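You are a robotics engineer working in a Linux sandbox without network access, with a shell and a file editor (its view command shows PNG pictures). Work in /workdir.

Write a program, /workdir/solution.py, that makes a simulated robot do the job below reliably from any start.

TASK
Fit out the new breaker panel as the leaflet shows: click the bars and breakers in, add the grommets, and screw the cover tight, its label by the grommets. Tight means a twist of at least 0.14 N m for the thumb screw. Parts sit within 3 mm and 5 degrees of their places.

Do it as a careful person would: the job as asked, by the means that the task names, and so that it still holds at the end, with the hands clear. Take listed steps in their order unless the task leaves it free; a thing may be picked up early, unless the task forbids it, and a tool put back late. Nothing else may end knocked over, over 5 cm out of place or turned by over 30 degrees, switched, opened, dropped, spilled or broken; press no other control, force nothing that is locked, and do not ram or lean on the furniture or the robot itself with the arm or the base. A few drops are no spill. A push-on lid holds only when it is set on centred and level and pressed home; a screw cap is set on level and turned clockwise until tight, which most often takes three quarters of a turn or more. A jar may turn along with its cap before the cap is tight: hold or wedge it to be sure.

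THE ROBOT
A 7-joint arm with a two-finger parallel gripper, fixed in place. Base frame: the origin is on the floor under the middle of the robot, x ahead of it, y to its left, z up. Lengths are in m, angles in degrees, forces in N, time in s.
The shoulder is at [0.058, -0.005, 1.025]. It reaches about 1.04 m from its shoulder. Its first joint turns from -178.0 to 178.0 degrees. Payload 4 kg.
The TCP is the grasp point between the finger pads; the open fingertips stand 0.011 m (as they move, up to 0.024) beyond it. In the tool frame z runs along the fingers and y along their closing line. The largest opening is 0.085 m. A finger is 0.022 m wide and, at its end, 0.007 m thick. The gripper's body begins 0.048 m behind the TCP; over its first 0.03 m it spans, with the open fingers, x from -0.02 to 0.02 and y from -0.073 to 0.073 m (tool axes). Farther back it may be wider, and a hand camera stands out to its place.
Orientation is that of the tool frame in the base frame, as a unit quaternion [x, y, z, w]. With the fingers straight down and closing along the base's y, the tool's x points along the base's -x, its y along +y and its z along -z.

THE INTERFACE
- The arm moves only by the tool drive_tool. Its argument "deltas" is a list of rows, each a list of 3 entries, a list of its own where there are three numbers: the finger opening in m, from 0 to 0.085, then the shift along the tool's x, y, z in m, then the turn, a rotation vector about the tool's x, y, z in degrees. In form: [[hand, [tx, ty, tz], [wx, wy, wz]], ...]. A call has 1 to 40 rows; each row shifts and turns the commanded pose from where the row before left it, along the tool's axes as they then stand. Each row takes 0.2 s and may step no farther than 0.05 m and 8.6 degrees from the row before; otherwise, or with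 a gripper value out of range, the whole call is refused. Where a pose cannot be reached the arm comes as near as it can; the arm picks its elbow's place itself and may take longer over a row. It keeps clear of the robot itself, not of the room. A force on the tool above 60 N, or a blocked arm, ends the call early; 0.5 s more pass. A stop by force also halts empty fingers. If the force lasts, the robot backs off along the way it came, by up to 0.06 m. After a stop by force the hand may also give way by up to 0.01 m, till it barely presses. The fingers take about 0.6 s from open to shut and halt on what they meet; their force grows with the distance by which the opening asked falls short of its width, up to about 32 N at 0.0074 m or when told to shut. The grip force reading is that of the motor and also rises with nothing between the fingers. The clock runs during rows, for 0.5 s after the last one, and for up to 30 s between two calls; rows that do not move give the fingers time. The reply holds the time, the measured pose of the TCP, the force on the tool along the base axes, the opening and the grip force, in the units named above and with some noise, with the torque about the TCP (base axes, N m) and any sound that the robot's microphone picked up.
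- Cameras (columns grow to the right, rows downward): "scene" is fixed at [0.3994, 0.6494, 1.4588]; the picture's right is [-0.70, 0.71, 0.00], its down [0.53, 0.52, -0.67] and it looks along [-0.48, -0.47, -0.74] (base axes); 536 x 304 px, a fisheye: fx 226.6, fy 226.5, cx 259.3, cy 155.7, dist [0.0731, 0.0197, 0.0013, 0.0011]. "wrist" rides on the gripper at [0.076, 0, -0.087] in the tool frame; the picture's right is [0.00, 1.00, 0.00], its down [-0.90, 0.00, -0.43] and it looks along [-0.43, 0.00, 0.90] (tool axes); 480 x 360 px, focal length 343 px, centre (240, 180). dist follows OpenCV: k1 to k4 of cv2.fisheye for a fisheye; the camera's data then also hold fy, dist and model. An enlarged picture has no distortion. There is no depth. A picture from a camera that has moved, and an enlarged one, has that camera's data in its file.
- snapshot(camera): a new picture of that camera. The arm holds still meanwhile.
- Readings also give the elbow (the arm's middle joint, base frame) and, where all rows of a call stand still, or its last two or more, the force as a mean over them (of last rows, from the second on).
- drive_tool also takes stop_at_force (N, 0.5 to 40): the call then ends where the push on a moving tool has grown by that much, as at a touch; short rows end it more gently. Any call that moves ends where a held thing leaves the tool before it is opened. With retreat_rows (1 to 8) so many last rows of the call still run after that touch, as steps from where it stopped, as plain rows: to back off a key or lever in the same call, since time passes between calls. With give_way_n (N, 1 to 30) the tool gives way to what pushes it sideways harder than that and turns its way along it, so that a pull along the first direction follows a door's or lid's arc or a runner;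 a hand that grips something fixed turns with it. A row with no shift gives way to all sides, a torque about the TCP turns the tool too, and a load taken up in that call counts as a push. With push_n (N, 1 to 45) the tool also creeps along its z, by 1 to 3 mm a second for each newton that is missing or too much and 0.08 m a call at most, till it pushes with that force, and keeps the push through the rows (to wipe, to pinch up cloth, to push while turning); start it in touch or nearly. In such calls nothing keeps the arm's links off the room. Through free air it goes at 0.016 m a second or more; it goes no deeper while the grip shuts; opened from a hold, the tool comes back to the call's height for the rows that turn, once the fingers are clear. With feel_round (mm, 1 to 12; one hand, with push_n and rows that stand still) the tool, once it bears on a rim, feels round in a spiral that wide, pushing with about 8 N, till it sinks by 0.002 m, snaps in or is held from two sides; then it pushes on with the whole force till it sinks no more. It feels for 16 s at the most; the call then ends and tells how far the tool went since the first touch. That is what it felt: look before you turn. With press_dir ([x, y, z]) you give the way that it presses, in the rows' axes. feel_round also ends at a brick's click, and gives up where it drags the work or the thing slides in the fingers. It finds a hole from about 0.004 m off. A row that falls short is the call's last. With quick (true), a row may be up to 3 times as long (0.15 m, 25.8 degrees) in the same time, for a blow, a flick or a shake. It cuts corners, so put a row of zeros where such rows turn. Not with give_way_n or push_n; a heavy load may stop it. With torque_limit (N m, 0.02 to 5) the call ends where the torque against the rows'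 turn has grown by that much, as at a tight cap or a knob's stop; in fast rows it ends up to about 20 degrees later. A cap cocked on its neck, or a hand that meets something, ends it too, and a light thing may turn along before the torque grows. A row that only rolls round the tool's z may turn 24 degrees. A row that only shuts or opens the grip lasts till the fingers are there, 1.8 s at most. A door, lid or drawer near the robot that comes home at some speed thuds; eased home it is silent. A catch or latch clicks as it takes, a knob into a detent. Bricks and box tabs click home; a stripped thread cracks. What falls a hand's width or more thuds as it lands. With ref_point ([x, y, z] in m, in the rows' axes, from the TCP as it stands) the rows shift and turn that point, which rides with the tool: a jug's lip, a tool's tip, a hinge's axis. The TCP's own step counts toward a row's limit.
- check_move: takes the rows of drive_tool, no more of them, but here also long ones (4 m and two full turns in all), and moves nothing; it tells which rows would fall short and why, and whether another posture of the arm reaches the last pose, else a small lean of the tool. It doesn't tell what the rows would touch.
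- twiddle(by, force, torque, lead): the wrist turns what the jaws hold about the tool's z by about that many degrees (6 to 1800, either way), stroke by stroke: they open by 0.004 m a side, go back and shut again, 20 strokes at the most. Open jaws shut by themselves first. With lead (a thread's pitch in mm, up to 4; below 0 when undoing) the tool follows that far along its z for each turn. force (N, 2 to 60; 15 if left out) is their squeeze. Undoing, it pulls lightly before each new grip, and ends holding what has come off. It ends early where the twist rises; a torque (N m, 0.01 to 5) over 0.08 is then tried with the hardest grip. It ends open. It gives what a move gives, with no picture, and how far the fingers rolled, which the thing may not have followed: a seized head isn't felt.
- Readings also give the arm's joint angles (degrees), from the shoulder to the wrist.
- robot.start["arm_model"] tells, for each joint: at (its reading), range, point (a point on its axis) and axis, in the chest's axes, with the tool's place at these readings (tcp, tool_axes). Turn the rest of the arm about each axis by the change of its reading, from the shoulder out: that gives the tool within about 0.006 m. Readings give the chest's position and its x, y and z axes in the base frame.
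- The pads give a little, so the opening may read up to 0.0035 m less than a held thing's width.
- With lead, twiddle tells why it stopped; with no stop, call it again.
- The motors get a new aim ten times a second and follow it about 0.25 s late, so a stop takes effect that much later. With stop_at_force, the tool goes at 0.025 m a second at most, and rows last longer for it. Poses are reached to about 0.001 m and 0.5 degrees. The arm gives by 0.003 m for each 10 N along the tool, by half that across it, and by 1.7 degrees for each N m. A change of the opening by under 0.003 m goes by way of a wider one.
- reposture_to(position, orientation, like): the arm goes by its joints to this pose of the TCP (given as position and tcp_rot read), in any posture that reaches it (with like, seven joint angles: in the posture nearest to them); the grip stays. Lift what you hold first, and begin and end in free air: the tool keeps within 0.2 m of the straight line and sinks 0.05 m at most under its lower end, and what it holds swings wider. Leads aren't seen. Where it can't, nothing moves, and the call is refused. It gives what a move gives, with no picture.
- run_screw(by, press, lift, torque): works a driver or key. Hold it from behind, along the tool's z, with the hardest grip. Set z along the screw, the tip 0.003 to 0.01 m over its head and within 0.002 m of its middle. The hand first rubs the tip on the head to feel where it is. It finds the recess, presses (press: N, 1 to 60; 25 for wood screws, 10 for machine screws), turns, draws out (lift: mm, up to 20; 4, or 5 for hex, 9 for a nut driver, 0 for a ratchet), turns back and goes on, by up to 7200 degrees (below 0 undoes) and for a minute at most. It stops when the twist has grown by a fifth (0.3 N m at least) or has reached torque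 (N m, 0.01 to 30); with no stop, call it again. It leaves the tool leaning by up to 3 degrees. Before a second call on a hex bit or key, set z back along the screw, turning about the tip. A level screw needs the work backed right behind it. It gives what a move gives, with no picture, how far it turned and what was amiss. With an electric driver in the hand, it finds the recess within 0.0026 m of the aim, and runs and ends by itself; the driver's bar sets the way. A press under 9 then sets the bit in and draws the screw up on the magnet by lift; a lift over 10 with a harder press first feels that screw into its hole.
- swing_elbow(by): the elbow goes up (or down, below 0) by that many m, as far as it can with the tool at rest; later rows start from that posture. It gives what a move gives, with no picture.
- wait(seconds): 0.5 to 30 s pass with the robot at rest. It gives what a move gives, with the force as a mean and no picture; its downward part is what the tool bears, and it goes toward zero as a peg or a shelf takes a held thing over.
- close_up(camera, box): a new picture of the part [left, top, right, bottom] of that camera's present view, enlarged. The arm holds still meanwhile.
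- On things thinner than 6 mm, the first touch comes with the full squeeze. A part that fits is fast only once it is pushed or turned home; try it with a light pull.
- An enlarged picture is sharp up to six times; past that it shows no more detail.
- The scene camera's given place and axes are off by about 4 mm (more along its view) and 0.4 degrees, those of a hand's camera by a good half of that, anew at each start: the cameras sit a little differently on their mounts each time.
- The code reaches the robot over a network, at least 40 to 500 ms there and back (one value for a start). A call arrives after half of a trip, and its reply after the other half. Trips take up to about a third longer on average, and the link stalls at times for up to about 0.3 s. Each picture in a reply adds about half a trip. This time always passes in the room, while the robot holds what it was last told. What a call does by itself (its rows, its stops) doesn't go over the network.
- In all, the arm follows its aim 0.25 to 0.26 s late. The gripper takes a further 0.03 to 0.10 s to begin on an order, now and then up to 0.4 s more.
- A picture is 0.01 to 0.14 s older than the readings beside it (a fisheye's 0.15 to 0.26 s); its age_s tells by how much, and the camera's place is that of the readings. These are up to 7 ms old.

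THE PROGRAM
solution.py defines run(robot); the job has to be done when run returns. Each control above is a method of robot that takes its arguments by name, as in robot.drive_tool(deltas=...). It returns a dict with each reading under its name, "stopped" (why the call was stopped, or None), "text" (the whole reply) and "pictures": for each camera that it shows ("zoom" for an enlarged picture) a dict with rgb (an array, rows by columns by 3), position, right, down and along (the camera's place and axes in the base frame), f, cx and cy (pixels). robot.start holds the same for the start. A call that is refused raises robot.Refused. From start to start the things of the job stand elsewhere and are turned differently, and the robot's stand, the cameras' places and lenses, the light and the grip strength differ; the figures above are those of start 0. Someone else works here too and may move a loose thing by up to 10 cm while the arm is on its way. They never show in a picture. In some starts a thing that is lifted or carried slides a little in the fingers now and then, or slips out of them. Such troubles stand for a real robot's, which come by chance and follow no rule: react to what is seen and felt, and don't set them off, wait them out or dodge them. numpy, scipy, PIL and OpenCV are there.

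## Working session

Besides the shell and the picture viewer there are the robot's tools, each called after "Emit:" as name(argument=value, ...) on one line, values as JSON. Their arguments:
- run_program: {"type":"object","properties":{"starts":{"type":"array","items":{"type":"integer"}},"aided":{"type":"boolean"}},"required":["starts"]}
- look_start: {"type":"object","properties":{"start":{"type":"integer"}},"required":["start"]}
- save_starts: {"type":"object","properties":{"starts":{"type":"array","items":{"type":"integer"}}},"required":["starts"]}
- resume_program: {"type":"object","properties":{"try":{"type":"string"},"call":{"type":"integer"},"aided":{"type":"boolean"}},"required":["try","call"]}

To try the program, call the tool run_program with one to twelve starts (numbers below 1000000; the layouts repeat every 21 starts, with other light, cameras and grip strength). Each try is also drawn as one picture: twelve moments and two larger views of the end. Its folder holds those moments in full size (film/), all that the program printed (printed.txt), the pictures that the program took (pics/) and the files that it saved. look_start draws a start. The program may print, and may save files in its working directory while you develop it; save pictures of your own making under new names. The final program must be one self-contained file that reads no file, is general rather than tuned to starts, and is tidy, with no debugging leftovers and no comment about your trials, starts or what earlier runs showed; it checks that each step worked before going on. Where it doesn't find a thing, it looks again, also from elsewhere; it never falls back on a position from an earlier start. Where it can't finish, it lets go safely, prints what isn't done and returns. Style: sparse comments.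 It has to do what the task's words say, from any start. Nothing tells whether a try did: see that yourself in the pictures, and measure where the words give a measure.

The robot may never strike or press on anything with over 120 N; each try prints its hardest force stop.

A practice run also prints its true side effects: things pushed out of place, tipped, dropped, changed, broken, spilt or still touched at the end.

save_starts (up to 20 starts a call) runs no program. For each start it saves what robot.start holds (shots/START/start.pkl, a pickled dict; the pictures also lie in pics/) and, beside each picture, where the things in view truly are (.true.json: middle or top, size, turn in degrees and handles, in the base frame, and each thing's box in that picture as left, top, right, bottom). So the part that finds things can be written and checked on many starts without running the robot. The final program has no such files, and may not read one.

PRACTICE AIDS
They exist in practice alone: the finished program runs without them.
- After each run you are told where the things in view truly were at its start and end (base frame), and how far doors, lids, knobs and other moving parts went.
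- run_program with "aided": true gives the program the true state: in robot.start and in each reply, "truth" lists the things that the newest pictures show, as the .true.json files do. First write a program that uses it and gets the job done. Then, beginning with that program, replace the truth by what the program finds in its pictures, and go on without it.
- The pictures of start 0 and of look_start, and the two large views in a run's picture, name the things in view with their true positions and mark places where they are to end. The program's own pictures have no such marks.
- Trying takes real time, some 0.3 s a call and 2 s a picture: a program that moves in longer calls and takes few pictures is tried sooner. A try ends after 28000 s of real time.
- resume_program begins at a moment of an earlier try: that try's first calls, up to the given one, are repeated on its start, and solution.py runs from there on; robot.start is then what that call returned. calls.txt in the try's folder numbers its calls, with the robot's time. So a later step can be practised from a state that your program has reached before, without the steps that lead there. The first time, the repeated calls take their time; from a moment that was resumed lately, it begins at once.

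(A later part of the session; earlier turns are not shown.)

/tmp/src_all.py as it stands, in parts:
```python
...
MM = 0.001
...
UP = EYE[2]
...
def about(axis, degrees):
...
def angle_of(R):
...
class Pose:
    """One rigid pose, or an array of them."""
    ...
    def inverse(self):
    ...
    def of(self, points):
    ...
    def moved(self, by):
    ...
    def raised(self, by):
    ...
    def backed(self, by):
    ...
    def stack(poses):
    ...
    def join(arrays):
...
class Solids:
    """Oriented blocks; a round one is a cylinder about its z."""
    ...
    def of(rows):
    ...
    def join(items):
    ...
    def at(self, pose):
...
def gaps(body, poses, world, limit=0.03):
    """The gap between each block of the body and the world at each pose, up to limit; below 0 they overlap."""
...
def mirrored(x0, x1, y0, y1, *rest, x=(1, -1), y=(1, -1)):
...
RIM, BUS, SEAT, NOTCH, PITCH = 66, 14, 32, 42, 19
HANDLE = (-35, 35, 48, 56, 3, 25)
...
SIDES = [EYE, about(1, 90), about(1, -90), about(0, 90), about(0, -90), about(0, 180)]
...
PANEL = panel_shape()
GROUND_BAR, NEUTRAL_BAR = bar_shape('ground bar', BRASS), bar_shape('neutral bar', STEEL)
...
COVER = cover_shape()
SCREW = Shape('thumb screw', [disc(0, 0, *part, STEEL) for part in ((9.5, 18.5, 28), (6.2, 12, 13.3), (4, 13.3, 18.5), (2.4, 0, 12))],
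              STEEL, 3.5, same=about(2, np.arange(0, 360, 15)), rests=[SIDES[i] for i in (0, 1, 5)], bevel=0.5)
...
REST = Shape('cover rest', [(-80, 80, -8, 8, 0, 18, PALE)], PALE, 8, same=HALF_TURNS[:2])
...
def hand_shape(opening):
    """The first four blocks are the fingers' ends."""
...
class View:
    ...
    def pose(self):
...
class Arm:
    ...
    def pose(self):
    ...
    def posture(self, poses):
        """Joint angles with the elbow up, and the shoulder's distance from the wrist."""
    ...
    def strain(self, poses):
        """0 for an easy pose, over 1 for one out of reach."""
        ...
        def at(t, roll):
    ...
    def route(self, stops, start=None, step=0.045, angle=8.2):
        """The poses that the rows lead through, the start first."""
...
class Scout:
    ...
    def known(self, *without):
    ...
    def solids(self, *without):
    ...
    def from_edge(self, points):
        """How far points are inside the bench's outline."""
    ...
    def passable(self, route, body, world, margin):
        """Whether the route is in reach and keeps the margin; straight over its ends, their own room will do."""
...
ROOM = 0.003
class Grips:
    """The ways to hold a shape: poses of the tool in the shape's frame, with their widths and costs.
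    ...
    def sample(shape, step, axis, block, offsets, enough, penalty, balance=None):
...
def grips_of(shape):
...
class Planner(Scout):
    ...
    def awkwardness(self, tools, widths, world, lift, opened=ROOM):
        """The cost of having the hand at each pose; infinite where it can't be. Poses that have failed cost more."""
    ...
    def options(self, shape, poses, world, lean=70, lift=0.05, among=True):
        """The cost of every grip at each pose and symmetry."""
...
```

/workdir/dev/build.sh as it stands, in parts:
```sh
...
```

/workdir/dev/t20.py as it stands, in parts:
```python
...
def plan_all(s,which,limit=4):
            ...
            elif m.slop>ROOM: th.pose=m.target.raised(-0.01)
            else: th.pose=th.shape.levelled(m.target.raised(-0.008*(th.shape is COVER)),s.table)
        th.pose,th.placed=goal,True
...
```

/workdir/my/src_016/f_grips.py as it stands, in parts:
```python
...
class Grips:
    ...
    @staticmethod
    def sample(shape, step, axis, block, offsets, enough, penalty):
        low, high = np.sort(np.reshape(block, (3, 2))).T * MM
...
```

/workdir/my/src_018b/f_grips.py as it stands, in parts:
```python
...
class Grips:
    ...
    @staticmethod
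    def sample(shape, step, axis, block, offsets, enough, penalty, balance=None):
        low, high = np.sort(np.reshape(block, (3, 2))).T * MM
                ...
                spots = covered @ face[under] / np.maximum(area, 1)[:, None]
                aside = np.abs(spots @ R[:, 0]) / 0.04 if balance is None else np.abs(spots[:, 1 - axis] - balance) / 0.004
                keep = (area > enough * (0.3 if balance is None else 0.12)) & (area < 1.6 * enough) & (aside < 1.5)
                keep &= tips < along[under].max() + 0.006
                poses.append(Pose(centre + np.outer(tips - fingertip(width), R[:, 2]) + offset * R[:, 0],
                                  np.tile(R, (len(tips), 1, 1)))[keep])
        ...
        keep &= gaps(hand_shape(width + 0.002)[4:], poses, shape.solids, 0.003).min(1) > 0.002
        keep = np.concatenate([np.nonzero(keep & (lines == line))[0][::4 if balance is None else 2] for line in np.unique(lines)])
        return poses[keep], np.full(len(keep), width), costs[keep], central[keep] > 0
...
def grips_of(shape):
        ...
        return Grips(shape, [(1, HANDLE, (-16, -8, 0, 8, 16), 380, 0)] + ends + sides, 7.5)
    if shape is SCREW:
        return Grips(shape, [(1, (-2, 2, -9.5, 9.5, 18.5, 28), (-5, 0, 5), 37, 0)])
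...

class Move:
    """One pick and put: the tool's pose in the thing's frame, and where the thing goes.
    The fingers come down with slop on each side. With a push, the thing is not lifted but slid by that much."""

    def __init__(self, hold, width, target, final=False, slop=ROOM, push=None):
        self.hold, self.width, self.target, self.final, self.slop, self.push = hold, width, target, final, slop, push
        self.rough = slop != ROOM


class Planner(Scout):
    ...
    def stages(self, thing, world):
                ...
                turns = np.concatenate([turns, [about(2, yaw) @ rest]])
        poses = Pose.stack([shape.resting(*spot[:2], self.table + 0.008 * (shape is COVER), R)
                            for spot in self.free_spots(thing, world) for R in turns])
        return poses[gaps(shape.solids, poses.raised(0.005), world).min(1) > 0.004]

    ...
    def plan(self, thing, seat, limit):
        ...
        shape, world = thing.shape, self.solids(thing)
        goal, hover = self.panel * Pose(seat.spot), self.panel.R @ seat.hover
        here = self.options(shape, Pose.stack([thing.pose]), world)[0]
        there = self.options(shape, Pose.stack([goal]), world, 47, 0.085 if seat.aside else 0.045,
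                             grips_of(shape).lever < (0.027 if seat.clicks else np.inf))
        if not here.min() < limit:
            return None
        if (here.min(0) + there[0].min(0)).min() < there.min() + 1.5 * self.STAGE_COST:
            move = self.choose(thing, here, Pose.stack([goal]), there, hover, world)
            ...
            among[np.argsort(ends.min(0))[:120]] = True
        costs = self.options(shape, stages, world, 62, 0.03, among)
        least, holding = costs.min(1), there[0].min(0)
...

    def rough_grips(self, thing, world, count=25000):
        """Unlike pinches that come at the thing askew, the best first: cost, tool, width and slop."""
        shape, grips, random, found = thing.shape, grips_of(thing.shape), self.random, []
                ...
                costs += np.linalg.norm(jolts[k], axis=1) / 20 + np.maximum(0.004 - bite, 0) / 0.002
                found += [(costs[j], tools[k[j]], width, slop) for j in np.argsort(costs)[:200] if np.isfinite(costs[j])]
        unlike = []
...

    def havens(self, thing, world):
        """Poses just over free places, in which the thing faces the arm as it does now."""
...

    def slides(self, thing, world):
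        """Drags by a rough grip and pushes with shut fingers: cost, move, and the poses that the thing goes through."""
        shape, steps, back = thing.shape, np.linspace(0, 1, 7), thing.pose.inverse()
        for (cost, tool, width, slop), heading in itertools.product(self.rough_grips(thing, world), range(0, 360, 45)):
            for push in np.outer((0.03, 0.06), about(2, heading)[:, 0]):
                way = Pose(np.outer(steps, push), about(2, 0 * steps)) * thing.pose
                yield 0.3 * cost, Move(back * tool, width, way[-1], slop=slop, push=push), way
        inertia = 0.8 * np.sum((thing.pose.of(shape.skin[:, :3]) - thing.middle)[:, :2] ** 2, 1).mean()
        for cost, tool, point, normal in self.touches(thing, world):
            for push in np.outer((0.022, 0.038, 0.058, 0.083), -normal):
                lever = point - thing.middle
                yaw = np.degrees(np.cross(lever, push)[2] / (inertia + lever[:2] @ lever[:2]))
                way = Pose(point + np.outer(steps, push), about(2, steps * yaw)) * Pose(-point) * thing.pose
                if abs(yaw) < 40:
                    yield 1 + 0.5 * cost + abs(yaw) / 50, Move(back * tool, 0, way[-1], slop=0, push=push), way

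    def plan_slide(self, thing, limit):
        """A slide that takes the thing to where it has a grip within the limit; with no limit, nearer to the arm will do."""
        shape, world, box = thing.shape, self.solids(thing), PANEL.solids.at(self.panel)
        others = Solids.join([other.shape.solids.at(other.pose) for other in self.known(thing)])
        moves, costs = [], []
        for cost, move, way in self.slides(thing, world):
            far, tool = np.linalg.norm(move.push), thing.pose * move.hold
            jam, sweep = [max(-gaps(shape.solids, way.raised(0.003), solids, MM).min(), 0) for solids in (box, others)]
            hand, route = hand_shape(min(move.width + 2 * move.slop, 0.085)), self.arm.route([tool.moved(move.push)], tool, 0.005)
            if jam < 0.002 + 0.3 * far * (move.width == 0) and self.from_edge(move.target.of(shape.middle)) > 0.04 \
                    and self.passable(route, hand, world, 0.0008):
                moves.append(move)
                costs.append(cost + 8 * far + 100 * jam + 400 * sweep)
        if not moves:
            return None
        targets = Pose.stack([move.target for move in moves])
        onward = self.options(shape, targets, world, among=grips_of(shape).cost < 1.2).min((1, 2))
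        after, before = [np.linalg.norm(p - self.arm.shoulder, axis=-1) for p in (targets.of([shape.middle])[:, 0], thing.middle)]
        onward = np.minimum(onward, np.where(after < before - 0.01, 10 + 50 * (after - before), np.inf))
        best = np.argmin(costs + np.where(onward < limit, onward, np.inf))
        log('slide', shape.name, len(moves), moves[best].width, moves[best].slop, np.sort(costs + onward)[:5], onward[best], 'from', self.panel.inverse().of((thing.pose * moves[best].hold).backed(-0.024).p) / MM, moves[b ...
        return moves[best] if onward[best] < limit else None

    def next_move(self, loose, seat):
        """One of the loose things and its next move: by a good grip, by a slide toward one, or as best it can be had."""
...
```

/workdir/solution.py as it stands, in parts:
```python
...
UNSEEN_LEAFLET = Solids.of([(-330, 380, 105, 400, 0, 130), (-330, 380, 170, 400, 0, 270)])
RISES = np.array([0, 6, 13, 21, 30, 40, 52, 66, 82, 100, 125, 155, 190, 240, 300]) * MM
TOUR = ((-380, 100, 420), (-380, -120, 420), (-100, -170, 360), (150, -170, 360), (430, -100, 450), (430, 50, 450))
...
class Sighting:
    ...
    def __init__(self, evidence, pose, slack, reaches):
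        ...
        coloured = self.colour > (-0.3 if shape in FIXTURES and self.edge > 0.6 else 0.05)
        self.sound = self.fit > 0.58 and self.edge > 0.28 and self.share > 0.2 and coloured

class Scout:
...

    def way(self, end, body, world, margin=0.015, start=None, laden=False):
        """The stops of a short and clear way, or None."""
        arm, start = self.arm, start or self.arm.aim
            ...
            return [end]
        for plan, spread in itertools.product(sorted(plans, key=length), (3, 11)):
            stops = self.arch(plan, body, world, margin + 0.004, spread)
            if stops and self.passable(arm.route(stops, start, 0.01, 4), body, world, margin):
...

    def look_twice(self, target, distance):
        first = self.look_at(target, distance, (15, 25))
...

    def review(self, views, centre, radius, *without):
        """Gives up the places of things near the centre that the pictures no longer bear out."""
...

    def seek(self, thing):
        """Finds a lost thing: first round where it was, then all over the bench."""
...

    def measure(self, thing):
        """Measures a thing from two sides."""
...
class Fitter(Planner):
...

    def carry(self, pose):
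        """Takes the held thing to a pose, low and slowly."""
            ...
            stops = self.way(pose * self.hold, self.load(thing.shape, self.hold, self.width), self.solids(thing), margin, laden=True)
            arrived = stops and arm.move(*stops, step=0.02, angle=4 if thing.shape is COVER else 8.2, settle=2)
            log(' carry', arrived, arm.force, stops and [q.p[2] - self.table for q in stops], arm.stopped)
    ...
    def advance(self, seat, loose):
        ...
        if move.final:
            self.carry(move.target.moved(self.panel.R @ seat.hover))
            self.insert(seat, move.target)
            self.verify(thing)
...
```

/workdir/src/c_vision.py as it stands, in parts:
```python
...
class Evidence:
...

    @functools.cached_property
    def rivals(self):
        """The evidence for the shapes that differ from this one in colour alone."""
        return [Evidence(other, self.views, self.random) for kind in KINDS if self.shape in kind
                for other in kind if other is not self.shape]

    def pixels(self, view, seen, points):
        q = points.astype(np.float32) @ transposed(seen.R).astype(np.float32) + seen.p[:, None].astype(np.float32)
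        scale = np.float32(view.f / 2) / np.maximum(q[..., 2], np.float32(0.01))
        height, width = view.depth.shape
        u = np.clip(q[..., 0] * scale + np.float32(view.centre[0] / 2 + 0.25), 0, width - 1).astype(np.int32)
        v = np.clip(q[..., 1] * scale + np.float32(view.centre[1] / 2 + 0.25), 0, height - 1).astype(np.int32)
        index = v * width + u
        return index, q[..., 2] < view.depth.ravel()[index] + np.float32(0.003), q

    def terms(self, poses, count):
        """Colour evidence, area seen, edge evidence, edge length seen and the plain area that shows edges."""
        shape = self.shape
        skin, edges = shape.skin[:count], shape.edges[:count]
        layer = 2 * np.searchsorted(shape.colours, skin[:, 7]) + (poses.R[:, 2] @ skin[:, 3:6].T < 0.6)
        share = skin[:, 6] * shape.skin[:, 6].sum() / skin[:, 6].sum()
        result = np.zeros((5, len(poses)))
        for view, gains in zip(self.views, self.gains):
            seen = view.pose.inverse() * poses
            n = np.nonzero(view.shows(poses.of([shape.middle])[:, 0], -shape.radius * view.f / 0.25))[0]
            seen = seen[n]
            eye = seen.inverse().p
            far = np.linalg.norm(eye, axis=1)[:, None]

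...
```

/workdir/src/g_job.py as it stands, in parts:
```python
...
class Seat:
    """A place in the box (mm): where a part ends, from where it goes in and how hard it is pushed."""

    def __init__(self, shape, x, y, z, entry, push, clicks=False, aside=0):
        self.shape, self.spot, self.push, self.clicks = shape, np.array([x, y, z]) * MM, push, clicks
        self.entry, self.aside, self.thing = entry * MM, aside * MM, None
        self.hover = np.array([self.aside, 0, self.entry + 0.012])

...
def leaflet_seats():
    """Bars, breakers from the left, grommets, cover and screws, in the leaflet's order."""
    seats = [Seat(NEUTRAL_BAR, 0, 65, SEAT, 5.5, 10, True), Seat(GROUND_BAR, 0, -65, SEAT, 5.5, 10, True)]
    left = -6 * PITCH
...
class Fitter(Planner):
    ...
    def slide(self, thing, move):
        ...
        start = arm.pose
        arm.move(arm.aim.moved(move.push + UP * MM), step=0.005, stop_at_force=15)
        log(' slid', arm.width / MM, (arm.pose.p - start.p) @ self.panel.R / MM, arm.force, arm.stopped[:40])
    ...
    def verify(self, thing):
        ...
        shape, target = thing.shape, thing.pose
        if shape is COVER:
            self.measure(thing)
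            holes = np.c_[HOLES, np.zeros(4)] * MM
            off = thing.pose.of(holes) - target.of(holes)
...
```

```bash
cd /workdir/dev; python3 - <<'EOF'
from sub import *
sub('f',"""        goal, hover = self.panel * Pose(seat.spot), self.panel.R @ seat.hover
        here = self.options(shape, Pose.stack([thing.pose]), world)[0]
        there = self.options(shape, Pose.stack([goal]), world, 47, 0.085 if seat.aside else 0.045,
                             grips_of(shape).lever < (0.027 if seat.clicks else np.inf))
        if not here.min() < limit:
            return None
""","""        here, hover = self.options(shape, Pose.stack([thing.pose]), world)[0], self.panel.R @ seat.hover
        if not here.min() < limit:
            return None
        for tilt in seat.tilts:
            goal = self.panel * Pose(seat.spot, about(0, tilt))
            there = self.options(shape, Pose.stack([goal]), world, 47, 0.085 if seat.aside else 0.045,
                                 grips_of(shape).lever < (0.027 if seat.clicks else np.inf))
            if there.min() < self.GOOD_GRIP:
                break
""")
sub('g','''"""A place in the box (mm): where a part ends, from where it goes in and how hard it is pushed."""

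    def __init__(self, shape, x, y, z, entry, push, clicks=False, aside=0):
        self.shape, self.spot, self.push, self.clicks = shape, np.array([x, y, z]) * MM, push, clicks
''','''"""A place in the box (mm): where a part ends, from where it goes in and how hard it is pushed.
    Where reach is short, a part may go in tilted toward the front."""

    def __init__(self, shape, x, y, z, entry, push, clicks=False, aside=0, tilts=(0,)):
        self.shape, self.spot, self.push, self.clicks, self.tilts = shape, np.array([x, y, z]) * MM, push, clicks, tilts
''')
sub('g',"[Seat(NEUTRAL_BAR, 0, 65, SEAT, 5.5, 10, True), Seat","[Seat(NEUTRAL_BAR, 0, 65, SEAT, 5.5, 10, True, tilts=(0, 1.5, 3, 4.5)), Seat")
EOF
cat > t51.py <<'EOF'
from t20 import *
ims=[]
for n in eval(sys.argv[1]):
    s=lay(n); im=plan_view(s,0.6); cv2.putText(im,str(n),(5,20),0,.7,(0,0,0)); ims.append(im)
    c=[t for t in s.things if t.shape is COVER][0]; print(n,s.panel.inverse().of(c.middle)/MM,(s.panel.inverse()*c.pose).yaw,[ (s.panel.inverse().of(t.middle)/MM).round() for t in s.known() if t.shape is REST])
save(tile(ims,2))
EOF
OMP_NUM_THREADS=1 python3 t51.py "[0,1,4,11,12,14]"; OMP_NUM_THREADS=1 python3 t20.py "[9]" "[0]" | cut -c1-200;  cat /tmp/t20_all.txt | grep -v "no way" | grep -v final | sed -n 65,120p | cut -c1-200
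```

```text
0 [356.66 -59.79  31.08] -72.85656912328277 [array([ 316., -188.,    9.]), array([316.,  68.,   9.])]
1 [381.26 -31.24  24.39] -32.87756381589264 [array([ 315., -188.,    9.]), array([315.,  70.,   9.])]
4 [389.71 -39.2   31.29] 133.90149589240818 [array([ 315., -187.,    9.]), array([316.,  70.,   9.])]
11 [371.95 -57.53  30.77] 113.33148281151037 [array([ 315., -188.,    9.]), array([315.,  69.,   9.])]
12 [375.32 -47.53  24.09] -34.879889596676875 [array([ 316., -188.,    9.]), array([316.,  69.,   9.])]
14 [340.99   7.21  25.43] -5.836206419821807 [array([ 316., -188.,    9.]), array([338.,  42.,   9.])]
LAYOUT 9
move neutral bar final cost 4.4 w 0.012 hold [-4.9 0.0 31.5] [0.500 -0.000 -0.866] lean 30 30
slide ground bar 36 0.012 0.004 [1.8 1.8 1.9 2.0 2.0] 0.0911 from [-163.9 -118.8 6.8] [-0.0 -60.0 0.0] [0.383 -0.002 -0.924] to [-103.1 -179.1 6.6] 9.15e-15
   19.0s
move blue breaker [-350.0 -25.0 -0.4] cost 4.61 w 0.018 hold [0.0 -6.9 55.7] [0.000 0.259 -0.966] lean 15 15
slide grommet 45 0.013 0.004 [0.675 0.726 0.761 0.812 0.915] 0.0859 from [187.6 -87.8 11.0] [30.0 -0.0 0.0] [0.034 0.197 -0.980] to [205.8 -86.6 11.6] -6.12e-16
   12.4s
move cover [-400.0 100.0 7.6] cost 6.58 w 0.008 hold [-24.6 52.0 28.2] [0.866 0.000 -0.500] lean 58.9 60
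LAYOUT 14
move blue breaker [-450.0 25.0 -0.4] cost 4.9 w 0.044 hold [0.0 0.0 71.4] [0.000 0.000 -1.000] lean 0.000115 0.000115
move grommet [-325.0 0.0 -0.4] cost 6.27 w 0.03 hold [0.0 -17.3 29.3] [0.000 0.707 -0.707] lean 45 45
move grommet [-75.0 -175.0 -0.4] cost 3.92 w 0.03 hold [0.0 -5.2 31.6] [0.000 0.259 -0.966] lean 15 15
slide cover 15 0 0 [4.5 5.6 6.1 6.2 10.4] 1.7 from [265.7 16.6 12.3] [-6.0 -57.7 0.0] [0.458 0.446 -0.769] to [328.6 -30.2 25.4] 15.3
move cover [-400.0 -25.0 7.6] cost 7.17 w 0.008 hold [-31.9 52.0 28.4] [0.793 0.000 -0.609] lean 52.1 52.5
LAYOUT 15
move red breaker [-500.0 25.0 -0.4] cost 4.06 w 0.044 hold [4.0 0.0 71.4] [0.000 0.000 -1.000] lean 0.000115 0.000115
LAYOUT 16
move grommet
```

View /workdir/my/m.png

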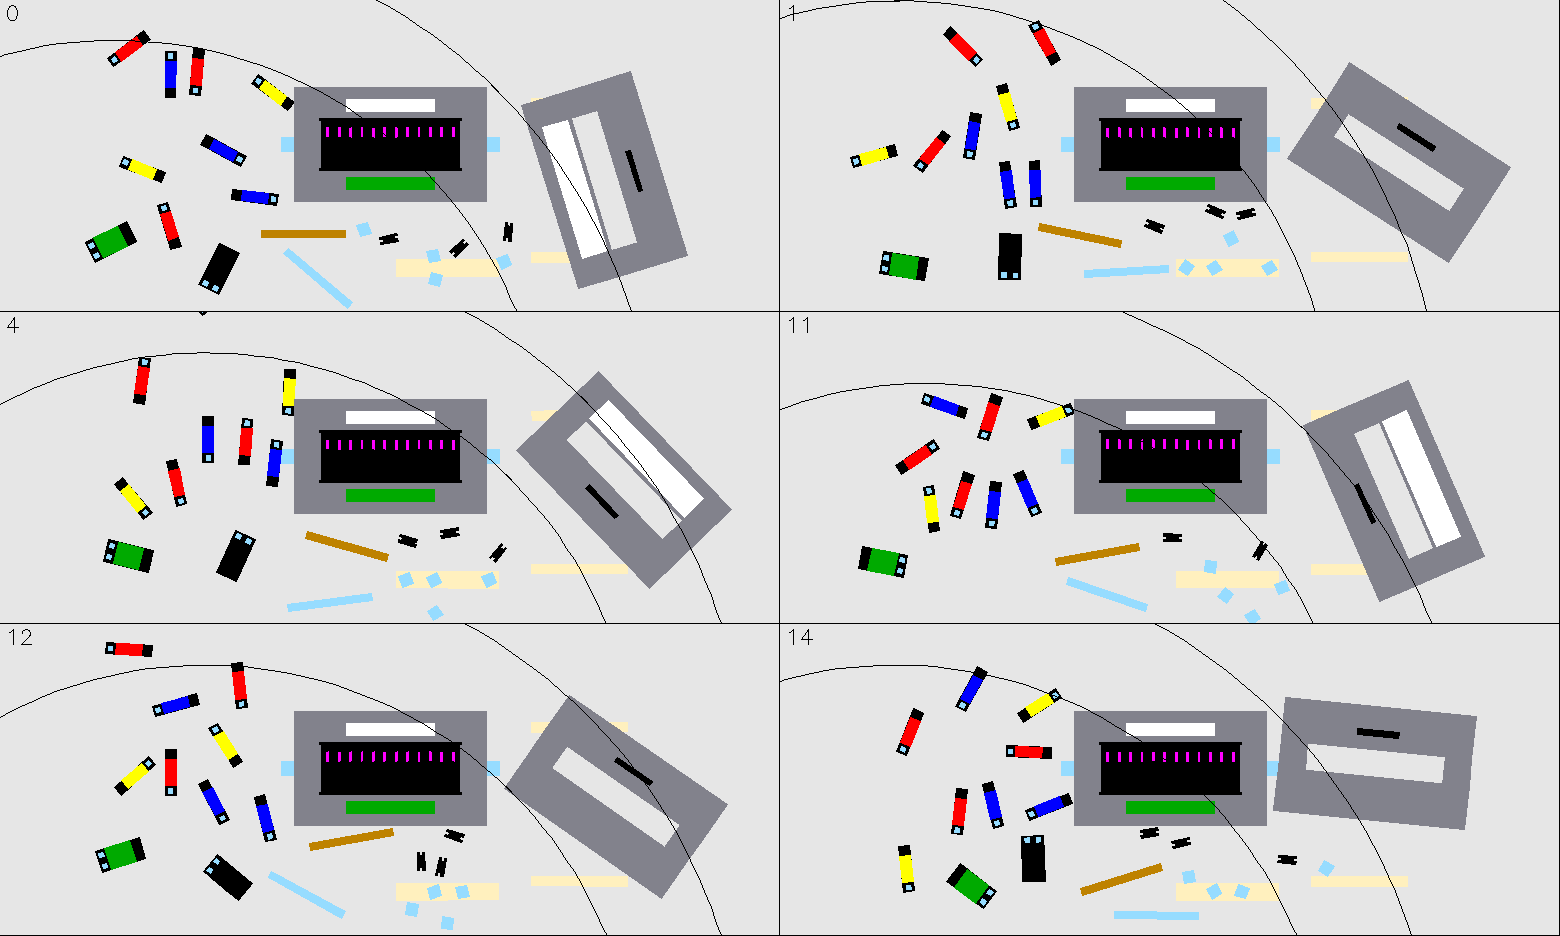

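```bash
cd /workdir/dev; python3 - <<'EOF'
from sub import *
sub('f',"def sample(shape, step, axis, block, offsets, enough, penalty, balance=None):","def sample(shape, step, axis, block, offsets, enough, penalty):")
sub('f',"""                aside = np.abs(spots @ R[:, 0]) / 0.04 if balance is None else np.abs(spots[:, 1 - axis] - balance) / 0.004
                keep = (area > enough * (0.3 if balance is None else 0.12)) & (area < 1.6 * enough) & (aside < 1.5)
                keep &= tips < along[under].max() + 0.006
""","""                aside = np.abs(spots @ R[:, 0]) / 0.04
                keep = (area > 0.3 * enough) & (area < 1.6 * enough) & (aside < 1.5) & (tips < along[under].max() + 0.006)
""")
sub('f',"[::4 if balance is None else 2]","[::4]")
cut('f',"    if shape is COVER:\n        offsets","    if shape is SCREW:","""    if shape is COVER:
        return Grips(shape, [(1, HANDLE, (-16, -8, 0, 8, 16), 380, 0)], 7.5)
""")
sub('f','''class Move:
    """One pick and put: the tool's pose in the thing's frame, and where the thing goes.
    The fingers come down with slop on each side. With a push, the thing is not lifted but slid by that much."""

    def __init__(self, hold, width, target, final=False, slop=ROOM, push=None):
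        self.hold, self.width, self.target, self.final, self.slop, self.push = hold, width, target, final, slop, push
        self.rough = slop != ROOM
''','''@functools.cache
def cover_edges():
    """Pinches that can drag the cover but not bear it: the handle's ends, and the plate between window and rim."""
    ends = [(0, block, (-8, 0, 8), 45, 1) for block in mirrored(115, 160, -20, 20, 0, 3, y=(1,))]
    sides = [(1, block, (0,), 45, 1) for x in (0, 85, -85) for block in mirrored(x - 20, x + 20, 23, 95, 0, 3, x=(1,))]
    return Grips(COVER, [(0, HANDLE, (-4, 0, 4), 120, 0)] + ends + sides, 7.5)


def unlike_grips(found):
    """The cheapest few grips that differ from each other; a grip is a cost, a tool pose, a width and a slop."""
    chosen = []
    for grip in sorted((grip for grip in found if np.isfinite(grip[0])), key=lambda grip: grip[0]):
        if len(chosen) < 5 and all(angle_of(grip[1].R @ other[1].R.T) > 25 or grip[2] != other[2] for other in chosen):
            chosen.append(grip)
    return chosen


class Move:
    """One pick and put: the tool's pose in the thing's frame, and where the thing goes.
    The fingers come down with slop on each side. With a push, the thing is not lifted: the tool shifts by that and yaws."""

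    def __init__(self, hold, width, target, final=False, slop=ROOM, push=None, yaw=0):
        self.hold, self.width, self.target, self.final = hold, width, target, final
        self.slop, self.rough, self.push, self.yaw = slop, slop != ROOM, push, yaw

    def slid(self, tool):
        return Pose(tool.p + self.push, about(2, self.yaw) @ tool.R)
''')
sub('f','''"""Unlike pinches that come at the thing askew, the best first: cost, tool, width and slop."""''','''"""Pinches that come at the thing askew."""''')
cut('f',"""                found += [(costs[j], tools[k[j]], width, slop)""","    def havens(",'''                found += [(costs[j], tools[k[j]], width, slop) for j in np.argsort(costs)[:200]]
        return unlike_grips(found)

    def edge_grips(self, thing, world):
        grips = cover_edges()
        tools = thing.pose * grips.poses
        costs = grips.cost + self.awkwardness(tools, grips.width, world, 0.01, 0.004)
        return unlike_grips((costs[i], tools[i], grips.width[i], 0.004) for i in np.argsort(costs)[:300])

''')
cut('f',"    def slides(self, thing, world):","    def next_move(",'''    def slides(self, thing, world):
        """Drags by a grip and pushes with shut fingers: cost, move, and the poses that the thing goes through."""
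        shape, steps, back = thing.shape, np.linspace(0, 1, 7), thing.pose.inverse()

        def path(pivot, push, yaw):
            return Pose(pivot + np.outer(steps, push), about(2, steps * yaw)) * Pose(-pivot) * thing.pose

        grips, lengths, yaws = self.rough_grips(thing, world), (0.03, 0.06), (0,)
        if shape is COVER:
            grips, lengths, yaws = self.edge_grips(thing, world), (0.03, 0.07, 0.12), (0, 20, -20, 40, -40)
        for (cost, tool, width, slop), heading, yaw in itertools.product(grips, range(0, 360, 45), yaws):
            for push in np.outer(lengths, about(2, heading + self.panel.yaw)[:, 0]):
                way = path(tool.p, push, yaw)
                yield 0.3 * cost + abs(yaw) / 100, Move(back * tool, width, way[-1], slop=slop, push=push, yaw=yaw), way
        inertia = 0.8 * np.sum((thing.pose.of(shape.skin[:, :3]) - thing.middle)[:, :2] ** 2, 1).mean()
        for cost, tool, point, normal in self.touches(thing, world):
            for push in np.outer((0.022, 0.038, 0.058, 0.083), -normal):
                lever = point - thing.middle
                yaw = np.degrees(np.cross(lever, push)[2] / (inertia + lever[:2] @ lever[:2]))
                way = path(point, push, yaw)
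                if abs(yaw) < 40:
                    yield 1 + 0.5 * cost + abs(yaw) / 50, Move(back * tool, 0, way[-1], slop=0, push=push), way

    def remoteness(self, shape, poses):
        """How far the arm has to stretch for the handiest grip at each pose."""
        grips = grips_of(shape)
        tools = poses[:, None] * grips.poses[grips.central]
        return (self.arm.posture(tools)[1] + (tools.R[..., 2, 2] > -0.45)).min(1)

    def plan_slide(self, thing, limit):
        """A slide that takes the thing to where it has a grip within the limit; with no limit, nearer to the arm will do."""
        shape, world, box = thing.shape, self.solids(thing), PANEL.solids.at(self.panel)
        others = Solids.join([other.shape.solids.at(other.pose) for other in self.known(thing)])
        moves, costs = [], []
        for cost, move, way in self.slides(thing, world):
            far, tool = np.linalg.norm(move.push), thing.pose * move.hold
            if self.arm.strain(move.slid(tool)) > 1 or self.from_edge(move.target.of(shape.middle)) < 0.04 + shape.radius / 4:
                continue
            jam, sweep = [max(-gaps(shape.solids, way.raised(0.003), solids, MM).min(), 0) for solids in (box, others)]
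            hand = hand_shape(min(move.width + 2 * move.slop, 0.085))
            if jam < 0.002 + 0.3 * far * (move.width == 0) \\
                    and self.passable(self.arm.route([move.slid(tool)], tool, 0.005, 3), hand, world, 0.0008):
                moves.append(move)
                costs.append(cost + 8 * far + 100 * jam + 400 * sweep)
        if not moves:
            return None
        targets = Pose.stack([move.target for move in moves])
        onward = self.options(shape, targets, world, among=grips_of(shape).cost < 1.2).min((1, 2))
        gain = self.remoteness(shape, Pose.stack([thing.pose])) - self.remoteness(shape, targets)
        onward = np.minimum(onward, np.where(gain > 0.01, 14 - 50 * np.minimum(gain, 0.15), np.inf))
        best = np.argmin(costs + np.where(onward < limit, onward, np.inf))
        log('slide', shape.name, len(moves), moves[best].width, moves[best].slop, np.sort(costs + onward)[:5], onward[best], 'from', self.panel.inverse().of((thing.pose * moves[best].hold).backed(-0.024).p) / MM, moves[best].push @ self.panel.R / MM, (self.panel.inverse() * thing.pose * moves[best].hold).R[:, 2], 'to', self.panel.inverse().of(targets[best].of(shape.middle)) / MM, (targets[best] * thing.pose.inverse()).yaw)
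        return moves[best] if onward[best] < limit else None

''')
sub('g',"arm.move(arm.aim.moved(move.push + UP * MM), step=0.005, stop_at_force=15)","arm.move(move.slid(arm.aim).raised(MM), step=0.005, angle=3, stop_at_force=15)")
EOF
cat /tmp/t20_all.txt | grep -v "no way" | grep -v final | sed -n 78,130p | cut -c1-200; grep "cover" /tmp/t20_all.txt | grep final | cut -c1-120 | wc -l;  OMP_NUM_THREADS=1 timeout 550 python3 t20.py "[0,1,4,11,12,14]" "[15]" | grep -v "no way" | cut -c1-220
```

```text
move red breaker [-500.0 25.0 -0.4] cost 4.06 w 0.044 hold [4.0 0.0 71.4] [0.000 0.000 -1.000] lean 0.000115 0.000115
LAYOUT 16
move grommet
16
LAYOUT 0
slide cover 34 0.045 0.004 [8.0 8.7 8.9 9.2 10.3] inf from [408.3 -187.8 20.1] [-0.0 30.0 0.0] [0.676 0.207 -0.708] to [356.7 -29.8 31.1] 1.03e-14
slide cover 36 0.045 0.004 [8.0 8.8 8.9 9.2 10.4] 6.5 from [408.3 -187.8 20.1] [-70.0 -0.0 0.0] [0.676 0.207 -0.708] to [380.4 -68.1 31.1] -40
slide cover 105 0.072 0.004 [2.0 2.0 2.0 2.2 2.4] 1.08 from [296.8 -114.6 10.6] [-30.0 0.0 0.0] [0.273 0.650 -0.709] to [366.2 -102.7 31.1] -20
move cover [-400.0 -25.0 7.6] cost 6.58 w 0.008 hold [21.2 52.0 26.2] [-0.866 0.000 -0.500] lean 59.9 60
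move cover final cost 1.04 w 0.008 hold [-7.4 52.0 32.0] [0.383 0.000 -0.924] lean 22.5 22.5
   12.7s
LAYOUT 1
slide cover 69 0 0 [4.9 9.0 9.4 10.0 10.3] 2.39 from [317.5 11.2 14.5] [-45.2 -69.6 0.0] [0.512 0.404 -0.758] to [339.1 -70.5 24.4] 21.8
move cover [-400.0 50.0 7.6] cost 7.58 w 0.008 hold [-26.4 52.0 29.2] [0.866 0.000 -0.500] lean 57.8 60
move cover final cost 0.658 w 0.008 hold [-2.2 52.0 31.1] [0.131 0.000 -0.991] lean 7.5 7.5
LAYOUT 4
slide cover 240 0.07 0.004 [0.9 1.0 1.0 1.1 1.1] 0.184 from [359.6 -68.2 18.7] [-21.2 -21.2 0.0] [0.274 0.264 -0.925] to [337.2 -45.1 31.3] 40
move cover [-400.0 100.0 7.6] cost 4.26 w 0.008 hold [6.7 52.0 30.1] [-0.383 0.000 -0.924] lean 22.5 22.5
move cover final cost 1.24 w 0.008 hold [-2.2 52.0 31.1] [0.131 0.000 -0.991] lean 7.5 7.5
   12.7s
LAYOUT 11
slide cover 125 0.07 0.004 [1.6 1.8 1.9 1.9 2.7] 0.457 from [330.4 -75.4 23.3] [-49.5 -49.5 0.0] [0.561 0.243 -0.791] to [324.8 -147.9 30.8] -40
move cover final cost 1.88 w 0.008 hold [-9.3 52.0 30.1] [0.500 0.000 -0.866] lean 30.1 30
LAYOUT 12
slide cover 221 0.045 0.004 [2.2 2.4 2.5 2.5 2.8] 0.817 from [263.8 33.8 13.4] [-0.0 -70.0 0.0] [0.218 0.373 -0.902] to [394.5 -25.5 24.1] 40
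move cover final cost 2.62 w 0.008 hold [-27.3 52.0 30.0] [0.707 0.000 -0.707] lean 42.9 45
   8.7s
LAYOUT 14
slide cover 13 0 0 [4.5 5.6 6.1 6.2 12.7] 1.7 from [265.7 16.6 12.3] [-6.0 -57.7 0.0] [0.458 0.446 -0.769] to [328.6 -30.2 25.4] 15.3
move cover [-400.0 -25.0 7.6] cost 7.17 w 0.008 hold [-31.9 52.0 28.4] [0.793 0.000 -0.609] lean 52.1 52.5
move cover final cost 1.04 w 0.008 hold [-7.4 52.0 32.0] [0.383 0.000 -0.924] lean 22.5 22.5
```

```bash
cd /workdir/dev; python3 - <<'EOF'
from sub import *
sub('e',"RISES = np.array([0, 6, 13, 21, 30, 40, 52, 66, 82, 100, 125, 155, 190, 240, 300]) * MM","RISES = np.r_[0:120:7, 135, 160, 190, 240, 300] * MM")
sub('e','''    def way(self, end, body, world, margin=0.015, start=None, laden=False):
        """The stops of a short and clear way, or None."""''','''    def way(self, end, body, world, margin=0.015, start=None, laden=False, over=()):
        """The stops of a short and clear way, best over one of the given spots; or None."""''')
sub('e',"""        for plan, spread in itertools.product(sorted(plans, key=length), (3, 11)):
""","""        plans = [[start, Pose(np.r_[spot[:2], half.p[2]], half.R), end] for spot in over] + sorted(plans, key=length)
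        for plan, spread in itertools.product(plans, (3, 11)):
""")
cut('g',"    def carry(self, pose):","            arrived =",'''    def carry(self, pose, over=()):
        """Takes the held thing to a pose, low and slowly."""
        arm, thing = self.arm, self.held
        load, world = self.load(thing.shape, self.hold, self.width), self.solids(thing)
        for margin in (0.03,) * (thing.shape is COVER) + (0.014, 0.009, 0.005):
            stops = self.way(pose * self.hold, load, world, margin, laden=True, over=over)
''')
sub('g',"""            self.carry(move.target.moved(self.panel.R @ seat.hover))
""","""            # Breakers cross the box's side wall at its middle, well away from the bench's edge.
            x, y, _ = self.panel.inverse().of(thing.middle) / MM
            gates = [self.on_panel(np.sign(x) * 200, 10)] if seat.aside and abs(x) > 160 and y < -30 else []
            self.carry(move.target.moved(self.panel.R @ seat.hover), gates)
""")
cut('e',"    def look_twice(self, target, distance):","    def review(",'''    def look_twice(self, target, distance, others=()):
        first = self.look_at(target, distance, (15, 25), others)
        return [first, self.look_at(target, distance, (15, 25), [*others, first])]

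''')
cut('e',"    def seek(self, thing):","    def measure(",'''    def pin_down(self, thing, rough):
        """Looks at a rough sighting from ever more sides, till the pictures bear it out or belie it."""
        shape, views = thing.shape, []
        for _ in range(3):
            thing.pose = rough.pose
            views += self.look_twice(thing.middle, 0.17 + shape.radius, views)
            found = self.hunt(thing, views, thing.middle, 0.05 + shape.radius)
            found.append(self.sight(self.evidence(shape, views, thing), rough.pose, shape.twins))
            rough = max(found, key=lambda seen: seen.merit)
            keep(self, 'found' if rough.sound else 'rough', views[-1], shape, rough.pose)
            if rough.sound and rough.merit > 0.05 * len(views):
                thing.pose, thing.views = rough.pose, views
                return True
            if not rough.likely:
                break
        thing.pose = None
        return False

    def seek(self, thing):
        """Finds a lost thing: first round where it was, then all over the bench."""
        self.arm.grip(0.085)
        spots, seen = [np.r_[thing.last[:2], self.table + 0.03]] * 3 if thing.last is not None else [], []
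        for i, spot in enumerate(spots + [self.on_panel(x, y, 30) for x, y, _ in WIDE_TOUR]):
            views = self.look_twice(spot, 0.3 + thing.shape.radius, seen if i < len(spots) else ())
            seen = seen * (i < len(spots)) + views
            self.review(views, spot, 0.25)
            for rough in [rough for rough in self.hunt(thing, seen, spot, 0.2) if rough.likely][:1]:
                if self.pin_down(thing, rough):
                    return
        raise Failure(f'a {thing.shape.name} is nowhere to be found')

''')
sub('e',"""        self.sound = self.fit""","""        self.likely = self.fit > 0.45 and self.colour > 0 and self.share > 0.1 and not self.mistaken
        self.sound = self.fit""")
EOF
cat > x7.py <<'EOF'
real_run=run
RNG=np.random.default_rng(int(abs(hash(os.getcwd()))%100000))
def truth_of(s):
    r=s.arm.robot; out=[]
    for t in r.truths: 
        if 'centre' in t: out.append(t)
    return out
class Spy2(Spy):
    truths=[]
    def __getattr__(s,name):
        def call(**k):
            CLOCK[0]+=1; r=getattr(s.robot,name)(**k); CLOCK[1]=r.get('t',CLOCK[1]); s.last=r
            if name=='snapshot' and r.get('truth'): s.truths=r['truth']
            return r
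        return call
_carry=Fitter.carry
DROPPED=set()
def carry(s,pose,over=()):
    arm,thing=s.arm,s.held; goal=s.panel.inverse().of(pose.p)/MM
    inside=abs(goal[0])<160 and abs(goal[1])<96; key=(thing.shape.name,round(goal[0]))
    chance=0.75 if 'breaker' in thing.shape.name else 0.5 if 'bar' in thing.shape.name else 0
    if inside and key not in DROPPED:
        DROPPED.add(key)
        if RNG.random()<chance:
            stops=s.way(pose*s.hold,s.load(thing.shape,s.hold,s.width),s.solids(thing),0.014,laden=True,over=over)
            if stops:
                route=arm.route(stops,step=0.02); P=s.panel.inverse().of((route*s.hold.inverse()).of([thing.shape.middle])[:,0])/MM
                ks=np.nonzero((np.abs(P[:,0])<200)&(np.abs(P[:,1])<125))[0]; k=max(int(RNG.choice(ks)),1)
                steps=route[:-1].inverse()*route[1:]
                rows=[[arm.opening,a.tolist(),b.tolist()] for a,b in zip(steps.p,turn_vector(steps.R))][:k+1]
                for r in rows[-2:]: r[0]=min(s.width+0.03,0.085)
                rows+=[[rows[-1][0],STILL,STILL]]*3
                for f in range(0,len(rows),40): arm.read(arm.robot.drive_tool(deltas=rows[f:f+40]))
                arm.aim=arm.pose; arm.opening=0.085; s.forced=thing; log('FORCED')
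                s.check_grip()
    _carry(s,pose,over)
Fitter.carry=carry
_seek=Scout.seek
def true_one(s,thing):
    name={'red':'breaker','blue':'breaker','yellow':'breaker'}.get(thing.shape.name.split()[0],thing.shape.name)
    c=[t for t in truth_of(s) if t['name']==name or name in ('grommet','cover') and name in t['name']]
    c=[t for t in c if all(np.linalg.norm(o.middle-t['centre'])>0.008 for o in s.known(thing))]
    return min(c,key=lambda t:np.linalg.norm(np.array(t['centre'])-thing.last)) if c else None
def seek(s,thing):
    if thing.last is None: return _seek(s,thing)
    first=CLOCK[0]; st=state(s); last=thing.last; global WIDE_TOUR
    W,WIDE_TOUR=WIDE_TOUR,()
    try: _seek(s,thing)
    except Failure: pass
    WIDE_TOUR=W
    t=true_one(s,thing)
    if t is None and thing.pose is None: log('VERDICT unseen'); return _seek(s,thing)
    err=np.linalg.norm(thing.middle-t['centre'])/MM if t and thing.pose is not None else 999
    log('VERDICT',thing.shape.name,'OK' if err<4 else 'BAD',float(err),t and s.panel.inverse().of(t['centre'])/MM,t and t['tilt'],'calls',CLOCK[0]-first)
    if t and err>=4:
        c=np.array(t['centre']); thing.pose=thing.shape.resting(*c[:2],c[2]-0.035,EYE)
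        views=s.look_twice(c,0.23); views+=s.look_twice(c,0.23,views); thing.pose=None
        found=[f for _ in range(3) for f in s.hunt(thing,views,c,0.07) if np.linalg.norm(f.pose.of(thing.shape.middle)-c)<0.005]
        if found: thing.pose,thing.views=max(found,key=lambda f:f.merit).pose,views
        log('HELPED',bool(found))
    note('seek',st,first,thing.shape.name,last,t,None if thing.pose is None else (thing.pose.p,thing.pose.R))
    if thing.pose is None: raise Failure('truth did not help')
Scout.seek=seek
def fit_out(s):
    s.survey()
    for count,seat in enumerate(s.seats[:NSEATS],1):
        for earlier in s.seats[:count]:
            if not earlier.filled: s.install(earlier)
        log('FILLED',count-1)
NSEATS=12
Fitter.fit_out=fit_out
def run(robot):
    try: real_run(Spy2(robot))
    except Exception: log(traceback.format_exc()); print(traceback.format_exc())
EOF
./build.sh dev/x7.py; cd ..; python3 dev/undef.py;  cat /tmp/t20_all.txt | grep -v "no way" | grep -v final | sed -n 80,130p | cut -c1-200; pgrep -f t20.py; grep -n "truth" runs/00*_start0/solution.py | head -5
```

```text
2200 solution.py
UNUSED ['checkpoint', 'forced', 'restore']
move grommet
7306grep: runs/00*_start0/solution.py: No such file or directory
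```

```bash
cd /workdir/dev; sed -i 's/^NSEATS=12/NSEATS=20/' x7.py; ./build.sh dev/x7.py; sleep 120; pgrep -f t20.py; cat /tmp/t20_all.txt | grep -v "no way" | grep -v final | sed -n 80,130p | cut -c1-200
```

```text
2200 solution.py
7306
move grommet [-275.0 -50.0 -0.4] cost 4 w 0.03 hold [0.0 0.0 32.6] [0.000 0.000 -1.000] lean 0.000115 0.000115
LAYOUT 17
move ground bar [-525.0 -125.0 -0.4] cost 8.19 w 0.012 hold [-62.3 0.0 31.0] [0.259 0.000 -0.966] lean 15 15
move blue breaker [-325.0 -25.0 -0.4] cost 4.64 w 0.018 hold [0.0 -9.0 63.4] [0.000 0.259 -0.966] lean 15 15
move grommet [-75.0 -175.0 -0.4] cost 3.72 w 0.03 hold [0.0 0.0 32.6] [0.000 0.000 -1.000] lean 0.000115 0.000115
move grommet [-75.0 -175.0 -0.4] cost 4.13 w 0.03 hold [0.0 -5.2 31.6] [0.000 0.259 -0.966] lean 15 15
slide grommet 44 0.03 0.013 [1.6 1.7 1.9 1.9 2.0] 0.456 from [201.7 -45.6 10.3] [-0.1 -60.0 0.0] [0.054 0.222 -0.974] to [191.8 -103.7 11.6] -1.72e-16
   8.1s
slide thumb screw 173 0.019 0.008 [1.3 1.3 1.3 1.3 1.3] 0.779 from [213.2 -149.2 6.7] [-0.0 -30.0 0.0] [0.259 0.005 -0.966] to [197.9 -180.0 13.6] -2.78e-15
slide thumb screw 134 0.019 0.004 [1.3 1.3 1.3 1.3 1.3] 0.779 from [212.7 -184.1 9.4] [0.0 30.0 0.0] [0.485 -0.120 -0.866] to [198.0 -150.0 13.6] -2.78e-15
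slide thumb screw 199 0.019 0.004 [1.2 1.2 1.2 1.2 1.2] 0.779 from [191.7 -138.0 10.7] [-30.0 0.0 0.0] [-0.258 0.428 -0.866] to [168.0 -150.0 13.6] -2.78e-15
slide thumb screw 188 0.019 0.004 [1.2 1.2 1.2 1.2 1.2] 0.779 from [159.8 -136.7 6.8] [-30.0 0.0 0.0] [-0.134 0.222 -0.966] to [138.0 -150.0 13.6] -2.78e-15
slide thumb screw 167 0.019 0.004 [1.2 1.2 1.2 1.2 1.2] 0.779 from [145.7 -163.7 6.8] [30.0 -0.0 0.0] [0.134 -0.222 -0.966] to [168.0 -150.0 13.6] -2.78e-15
   251.5s
LAYOUT 18
move ground bar [-525.0 -25.0 -0.4] cost 7.7 w 0.012 hold [-62.3 0.0 31.0] [0.259 0.000 -0.966] lean 15 15
LAYOUT 19
move blue breaker [-375.0 25.0 -0.4] cost 5.4 w 0.044 hold [5.0 0.0 73.3] [-0.259 0.000 -0.966] lean 15 15
slide cover 110 0 0 [3.0 5.2 5.5 7.0 7.2] 1.28 from [364.6 -157.2 17.3] [-57.5 7.7 0.0] [0.406 0.309 -0.860] to [340.5 -86.2 30.8] -15.2
move cover [-400.0 -25.0 7.6] cost 6.69 w 0.008 hold
```

```bash
cd /workdir/dev; pkill -f t20.py; python3 - <<'EOF'
from sub import *
sub('f',"""        poses = Pose.stack([shape.resting(*spot[:2], self.table + 0.008 * (shape is COVER), R)
                            for spot in self.free_spots(thing, world) for R in turns])
""","""        floor = self.table + {COVER: 0.008, SCREW: 0.005}.get(shape, 0)
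        poses = Pose.stack([shape.resting(*spot[:2], floor, R) for spot in self.free_spots(thing, world) for R in turns])
""")
EOF
sed -i 's/m.target.raised(-0.008\*(th.shape is COVER))/m.target.raised(-0.008*(th.shape is COVER)-0.004*(th.shape is SCREW))/' t20.py
cat > t52.py <<'EOF'
from t20 import *
for n in eval(sys.argv[1]):
    s=lay(n)
    for t in s.things:
        if t.shape is SCREW: print(n,t.pose and (s.panel.inverse().of(t.middle)/MM,t.pose.R[2]))
EOF
OMP_NUM_THREADS=1 python3 t52.py "[17,2]"; OMP_NUM_THREADS=1 timeout 400 python3 -u t20.py "[17,2]" "[16,17,18,19]" | cut -c1-220
```

```text
17 (array([  16.06, -180.46,   13.77]), array([-0.,  0.,  1.]))
17 (array([  84.35, -160.48,   14.03]), array([0., 0., 1.]))
17 (array([ 118.84, -205.66,   15.88]), array([ 0., -0.,  1.]))
17 (array([ 197.97, -150.03,   13.6 ]), array([ 0., -0., -1.]))
2 (array([ 116.31, -182.52,   13.17]), array([0., 0., 1.]))
2 (array([  16.32, -230.12,   13.74]), array([-0., -0.,  1.]))
2 (array([  69.62, -240.16,   13.54]), array([0., 0., 1.]))
2 None
LAYOUT 17
move thumb screw final cost 0.277 w 0.019 hold [-3.5 3.5 39.3] [0.000 0.000 -1.000] lean 0.000115 0.000115
move thumb screw [-75.0 -175.0 32.6] cost 14.1 w 0.019 hold [-2.5 -4.3 0.7] [-0.000 -0.000 1.000] lean 0.000162 0.000115
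move thumb screw [-75.0 -175.0 32.6] cost 13.8 w 0.019 hold [-0.0 -5.0 0.7] [0.000 0.000 1.000] lean 0.000162 0.000115
move thumb screw [-75.0 -175.0 32.6] cost 13.8 w 0.019 hold [-0.0 -5.0 0.7] [0.000 0.000 1.000] lean 0.000162 0.000115
move thumb screw [-75.0 -175.0 32.6] cost 13.8 w 0.019 hold [-0.0 -5.0 0.7] [0.000 0.000 1.000] lean 0.000162 0.000115
move thumb screw [-75.0 -175.0 32.6] cost 13.8 w 0.019 hold [-0.0 -5.0 0.7] [0.000 0.000 1.000] lean 0.000162 0.000115
   15.6s
move thumb screw final cost 0.142 w 0.019 hold [-3.5 -3.5 39.3] [0.000 0.000 -1.000] lean 0.000115 0.000115
move thumb screw final cost 0.706 w 0.019 hold [-0.3 -0.1 43.7] [0.250 0.067 -0.966] lean 15 15
LAYOUT 2
move thumb screw final cost 0.299 w 0.019 hold [4.3 2.5 41.3] [0.000 0.000 -1.000] lean 0.000115 0.000115
move thumb screw final cost 0.839 w 0.019 hold [-0.1 0.2 41.7] [-0.129 0.224 -0.966] lean 15 15
move thumb screw final cost 0.197 w 0.019 hold [0.0 0.0 39.3] [0.000 0.000 -1.000] lean 0.000115 0.000115
```

```bash
cd /workdir/dev; python3 - <<'EOF'
from sub import *
sub('f',"""        floor = self.table + {COVER: 0.008, SCREW: 0.005}.get(shape, 0)
        poses = Pose.stack([shape.resting(*spot[:2], floor, R) for spot in self.free_spots(thing, world) for R in turns])
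        return poses[gaps(shape.solids, poses.raised(0.005), world).min(1) > 0.004]
""","""        poses = Pose.stack([shape.resting(*spot[:2], self.table, R) for spot in self.free_spots(thing, world) for R in turns])
        return poses[gaps(shape.solids, poses.raised(0.005 + 0.008 * (shape is COVER)), world).min(1) > 0.004]
""")
cut('f',"        costs = self.options(shape, stages, world, 62, 0.03, among)","    def rough_grips(",'''        picks = puts = self.options(shape, stages, world, 62, 0.03, among)
        if shape in (COVER, SCREW):
            stages = stages.raised(0.007)
            puts = self.options(shape, stages, world, 62, 0.03, among)
        holding = there[0].min(0)
        for _ in range(3):
            onward = (picks.min(1) + holding).min(1) + self.STAGE_COST
            holding = np.minimum(holding, (puts.min(1) + onward[:, None]).min(0))
        return self.choose(thing, here, Pose.join([Pose.stack([goal]), stages]),
                           np.concatenate([there, puts + onward[:, None, None]]), hover, world)

''')
EOF
sed -i 's/-0.004\*(th.shape is SCREW)/-0.007*(th.shape is SCREW)/' t20.py
OMP_NUM_THREADS=1 timeout 400 python3 -u t20.py "[17]" "[17]" | cut -c1-220
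cat > t53.py <<'EOF'
from t20 import *
s=lay(17); th=[t for t in s.things if t.shape is SCREW][3]; g=grips_of(SCREW); world=s.solids(th)
ang=np.round(np.degrees(np.arctan2(g.poses.R[:,0,2],-g.poses.R[:,2,2]))).astype(int)
def show(name,pose,lean):
    c=s.options(SCREW,Pose.stack([pose]),s.solids(*[t for t in s.things if t.shape is SCREW]),lean)[0].min(0)
    print(name,{int(a):round(float(c[ang==a].min()),1) for a in np.unique(ang) if np.isfinite(c[ang==a].min())})
p=s.on_panel(-75,-175)
show('here',th.pose,70)
show('upside',SCREW.resting(*p[:2],s.table,SIDES[5]),62)
for yaw in (0,90):
  for dz in (0,0.007): show('lying %d %g'%(yaw,dz),SCREW.resting(*p[:2],s.table+dz,about(2,yaw)@SIDES[1]),62)
print({int(a):int((ang==a).sum()) for a in np.unique(ang)})
EOF
OMP_NUM_THREADS=1 python3 t53.py
```

```text
LAYOUT 17
move thumb screw [-263.5 -96.4 16.1] cost 13.7 w 0.019 hold [5.7 -5.7 -0.7] [-0.354 0.354 0.866] lean 30 60
move thumb screw [-388.5 -96.4 16.1] cost 5.92 w 0.019 hold [14.7 -14.7 18.3] [-0.707 0.707 -0.000] lean 0.000162 0.000115
move thumb screw final cost 3.55 w 0.019 hold [13.8 -13.8 35.6] [-0.500 0.500 -0.707] lean 45 45
   13.6s
here {-180: 0.8, -165: 1.1, -150: 2.2, 150: 2.2, 165: 1.1}
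upside {-180: 0.8, -165: 1.1, -150: 1.9, 150: 1.9, 165: 1.1}
lying 0 0 {-105: 2.5, -90: 1.5, -75: 1.9, 75: 1.9, 90: 1.5, 105: 2.5}
lying 0 0.007 {-120: 1.9, -105: 1.3, -90: 0.4, -75: 0.4, 75: 0.4, 90: 0.4, 105: 1.3, 120: 1.9}
lying 90 0 {-150: 3.7, -135: 2.6, -105: 2.5, 105: 2.5, 135: 2.6, 150: 3.7}
lying 90 0.007 {-150: 2.7, -135: 1.0, -120: 0.6, -105: 0.7, -90: 1.3, -75: 0.5, -60: 2.1, 60: 2.1, 75: 0.5, 90: 1.3, 105: 0.7, 120: 0.6, 135: 1.0, 150: 2.7}
{-180: 36, -165: 36, -150: 36, -135: 36, -120: 30, -105: 30, -90: 24, -75: 30, -60: 30, -45: 36, -30: 36, -15: 36, 0: 36, 15: 36, 30: 36, 45: 36, 60: 30, 75: 30, 90: 24, 105: 30, 120: 30, 135: 36, 150: 36, 165: 36}
```

```bash
cd /workdir/dev; ./build.sh dev/x7.py; cd ..; python3 dev/undef.py; cp -r src my/src_019
```

```text
2202 solution.py
UNUSED ['checkpoint', 'forced', 'restore']
```

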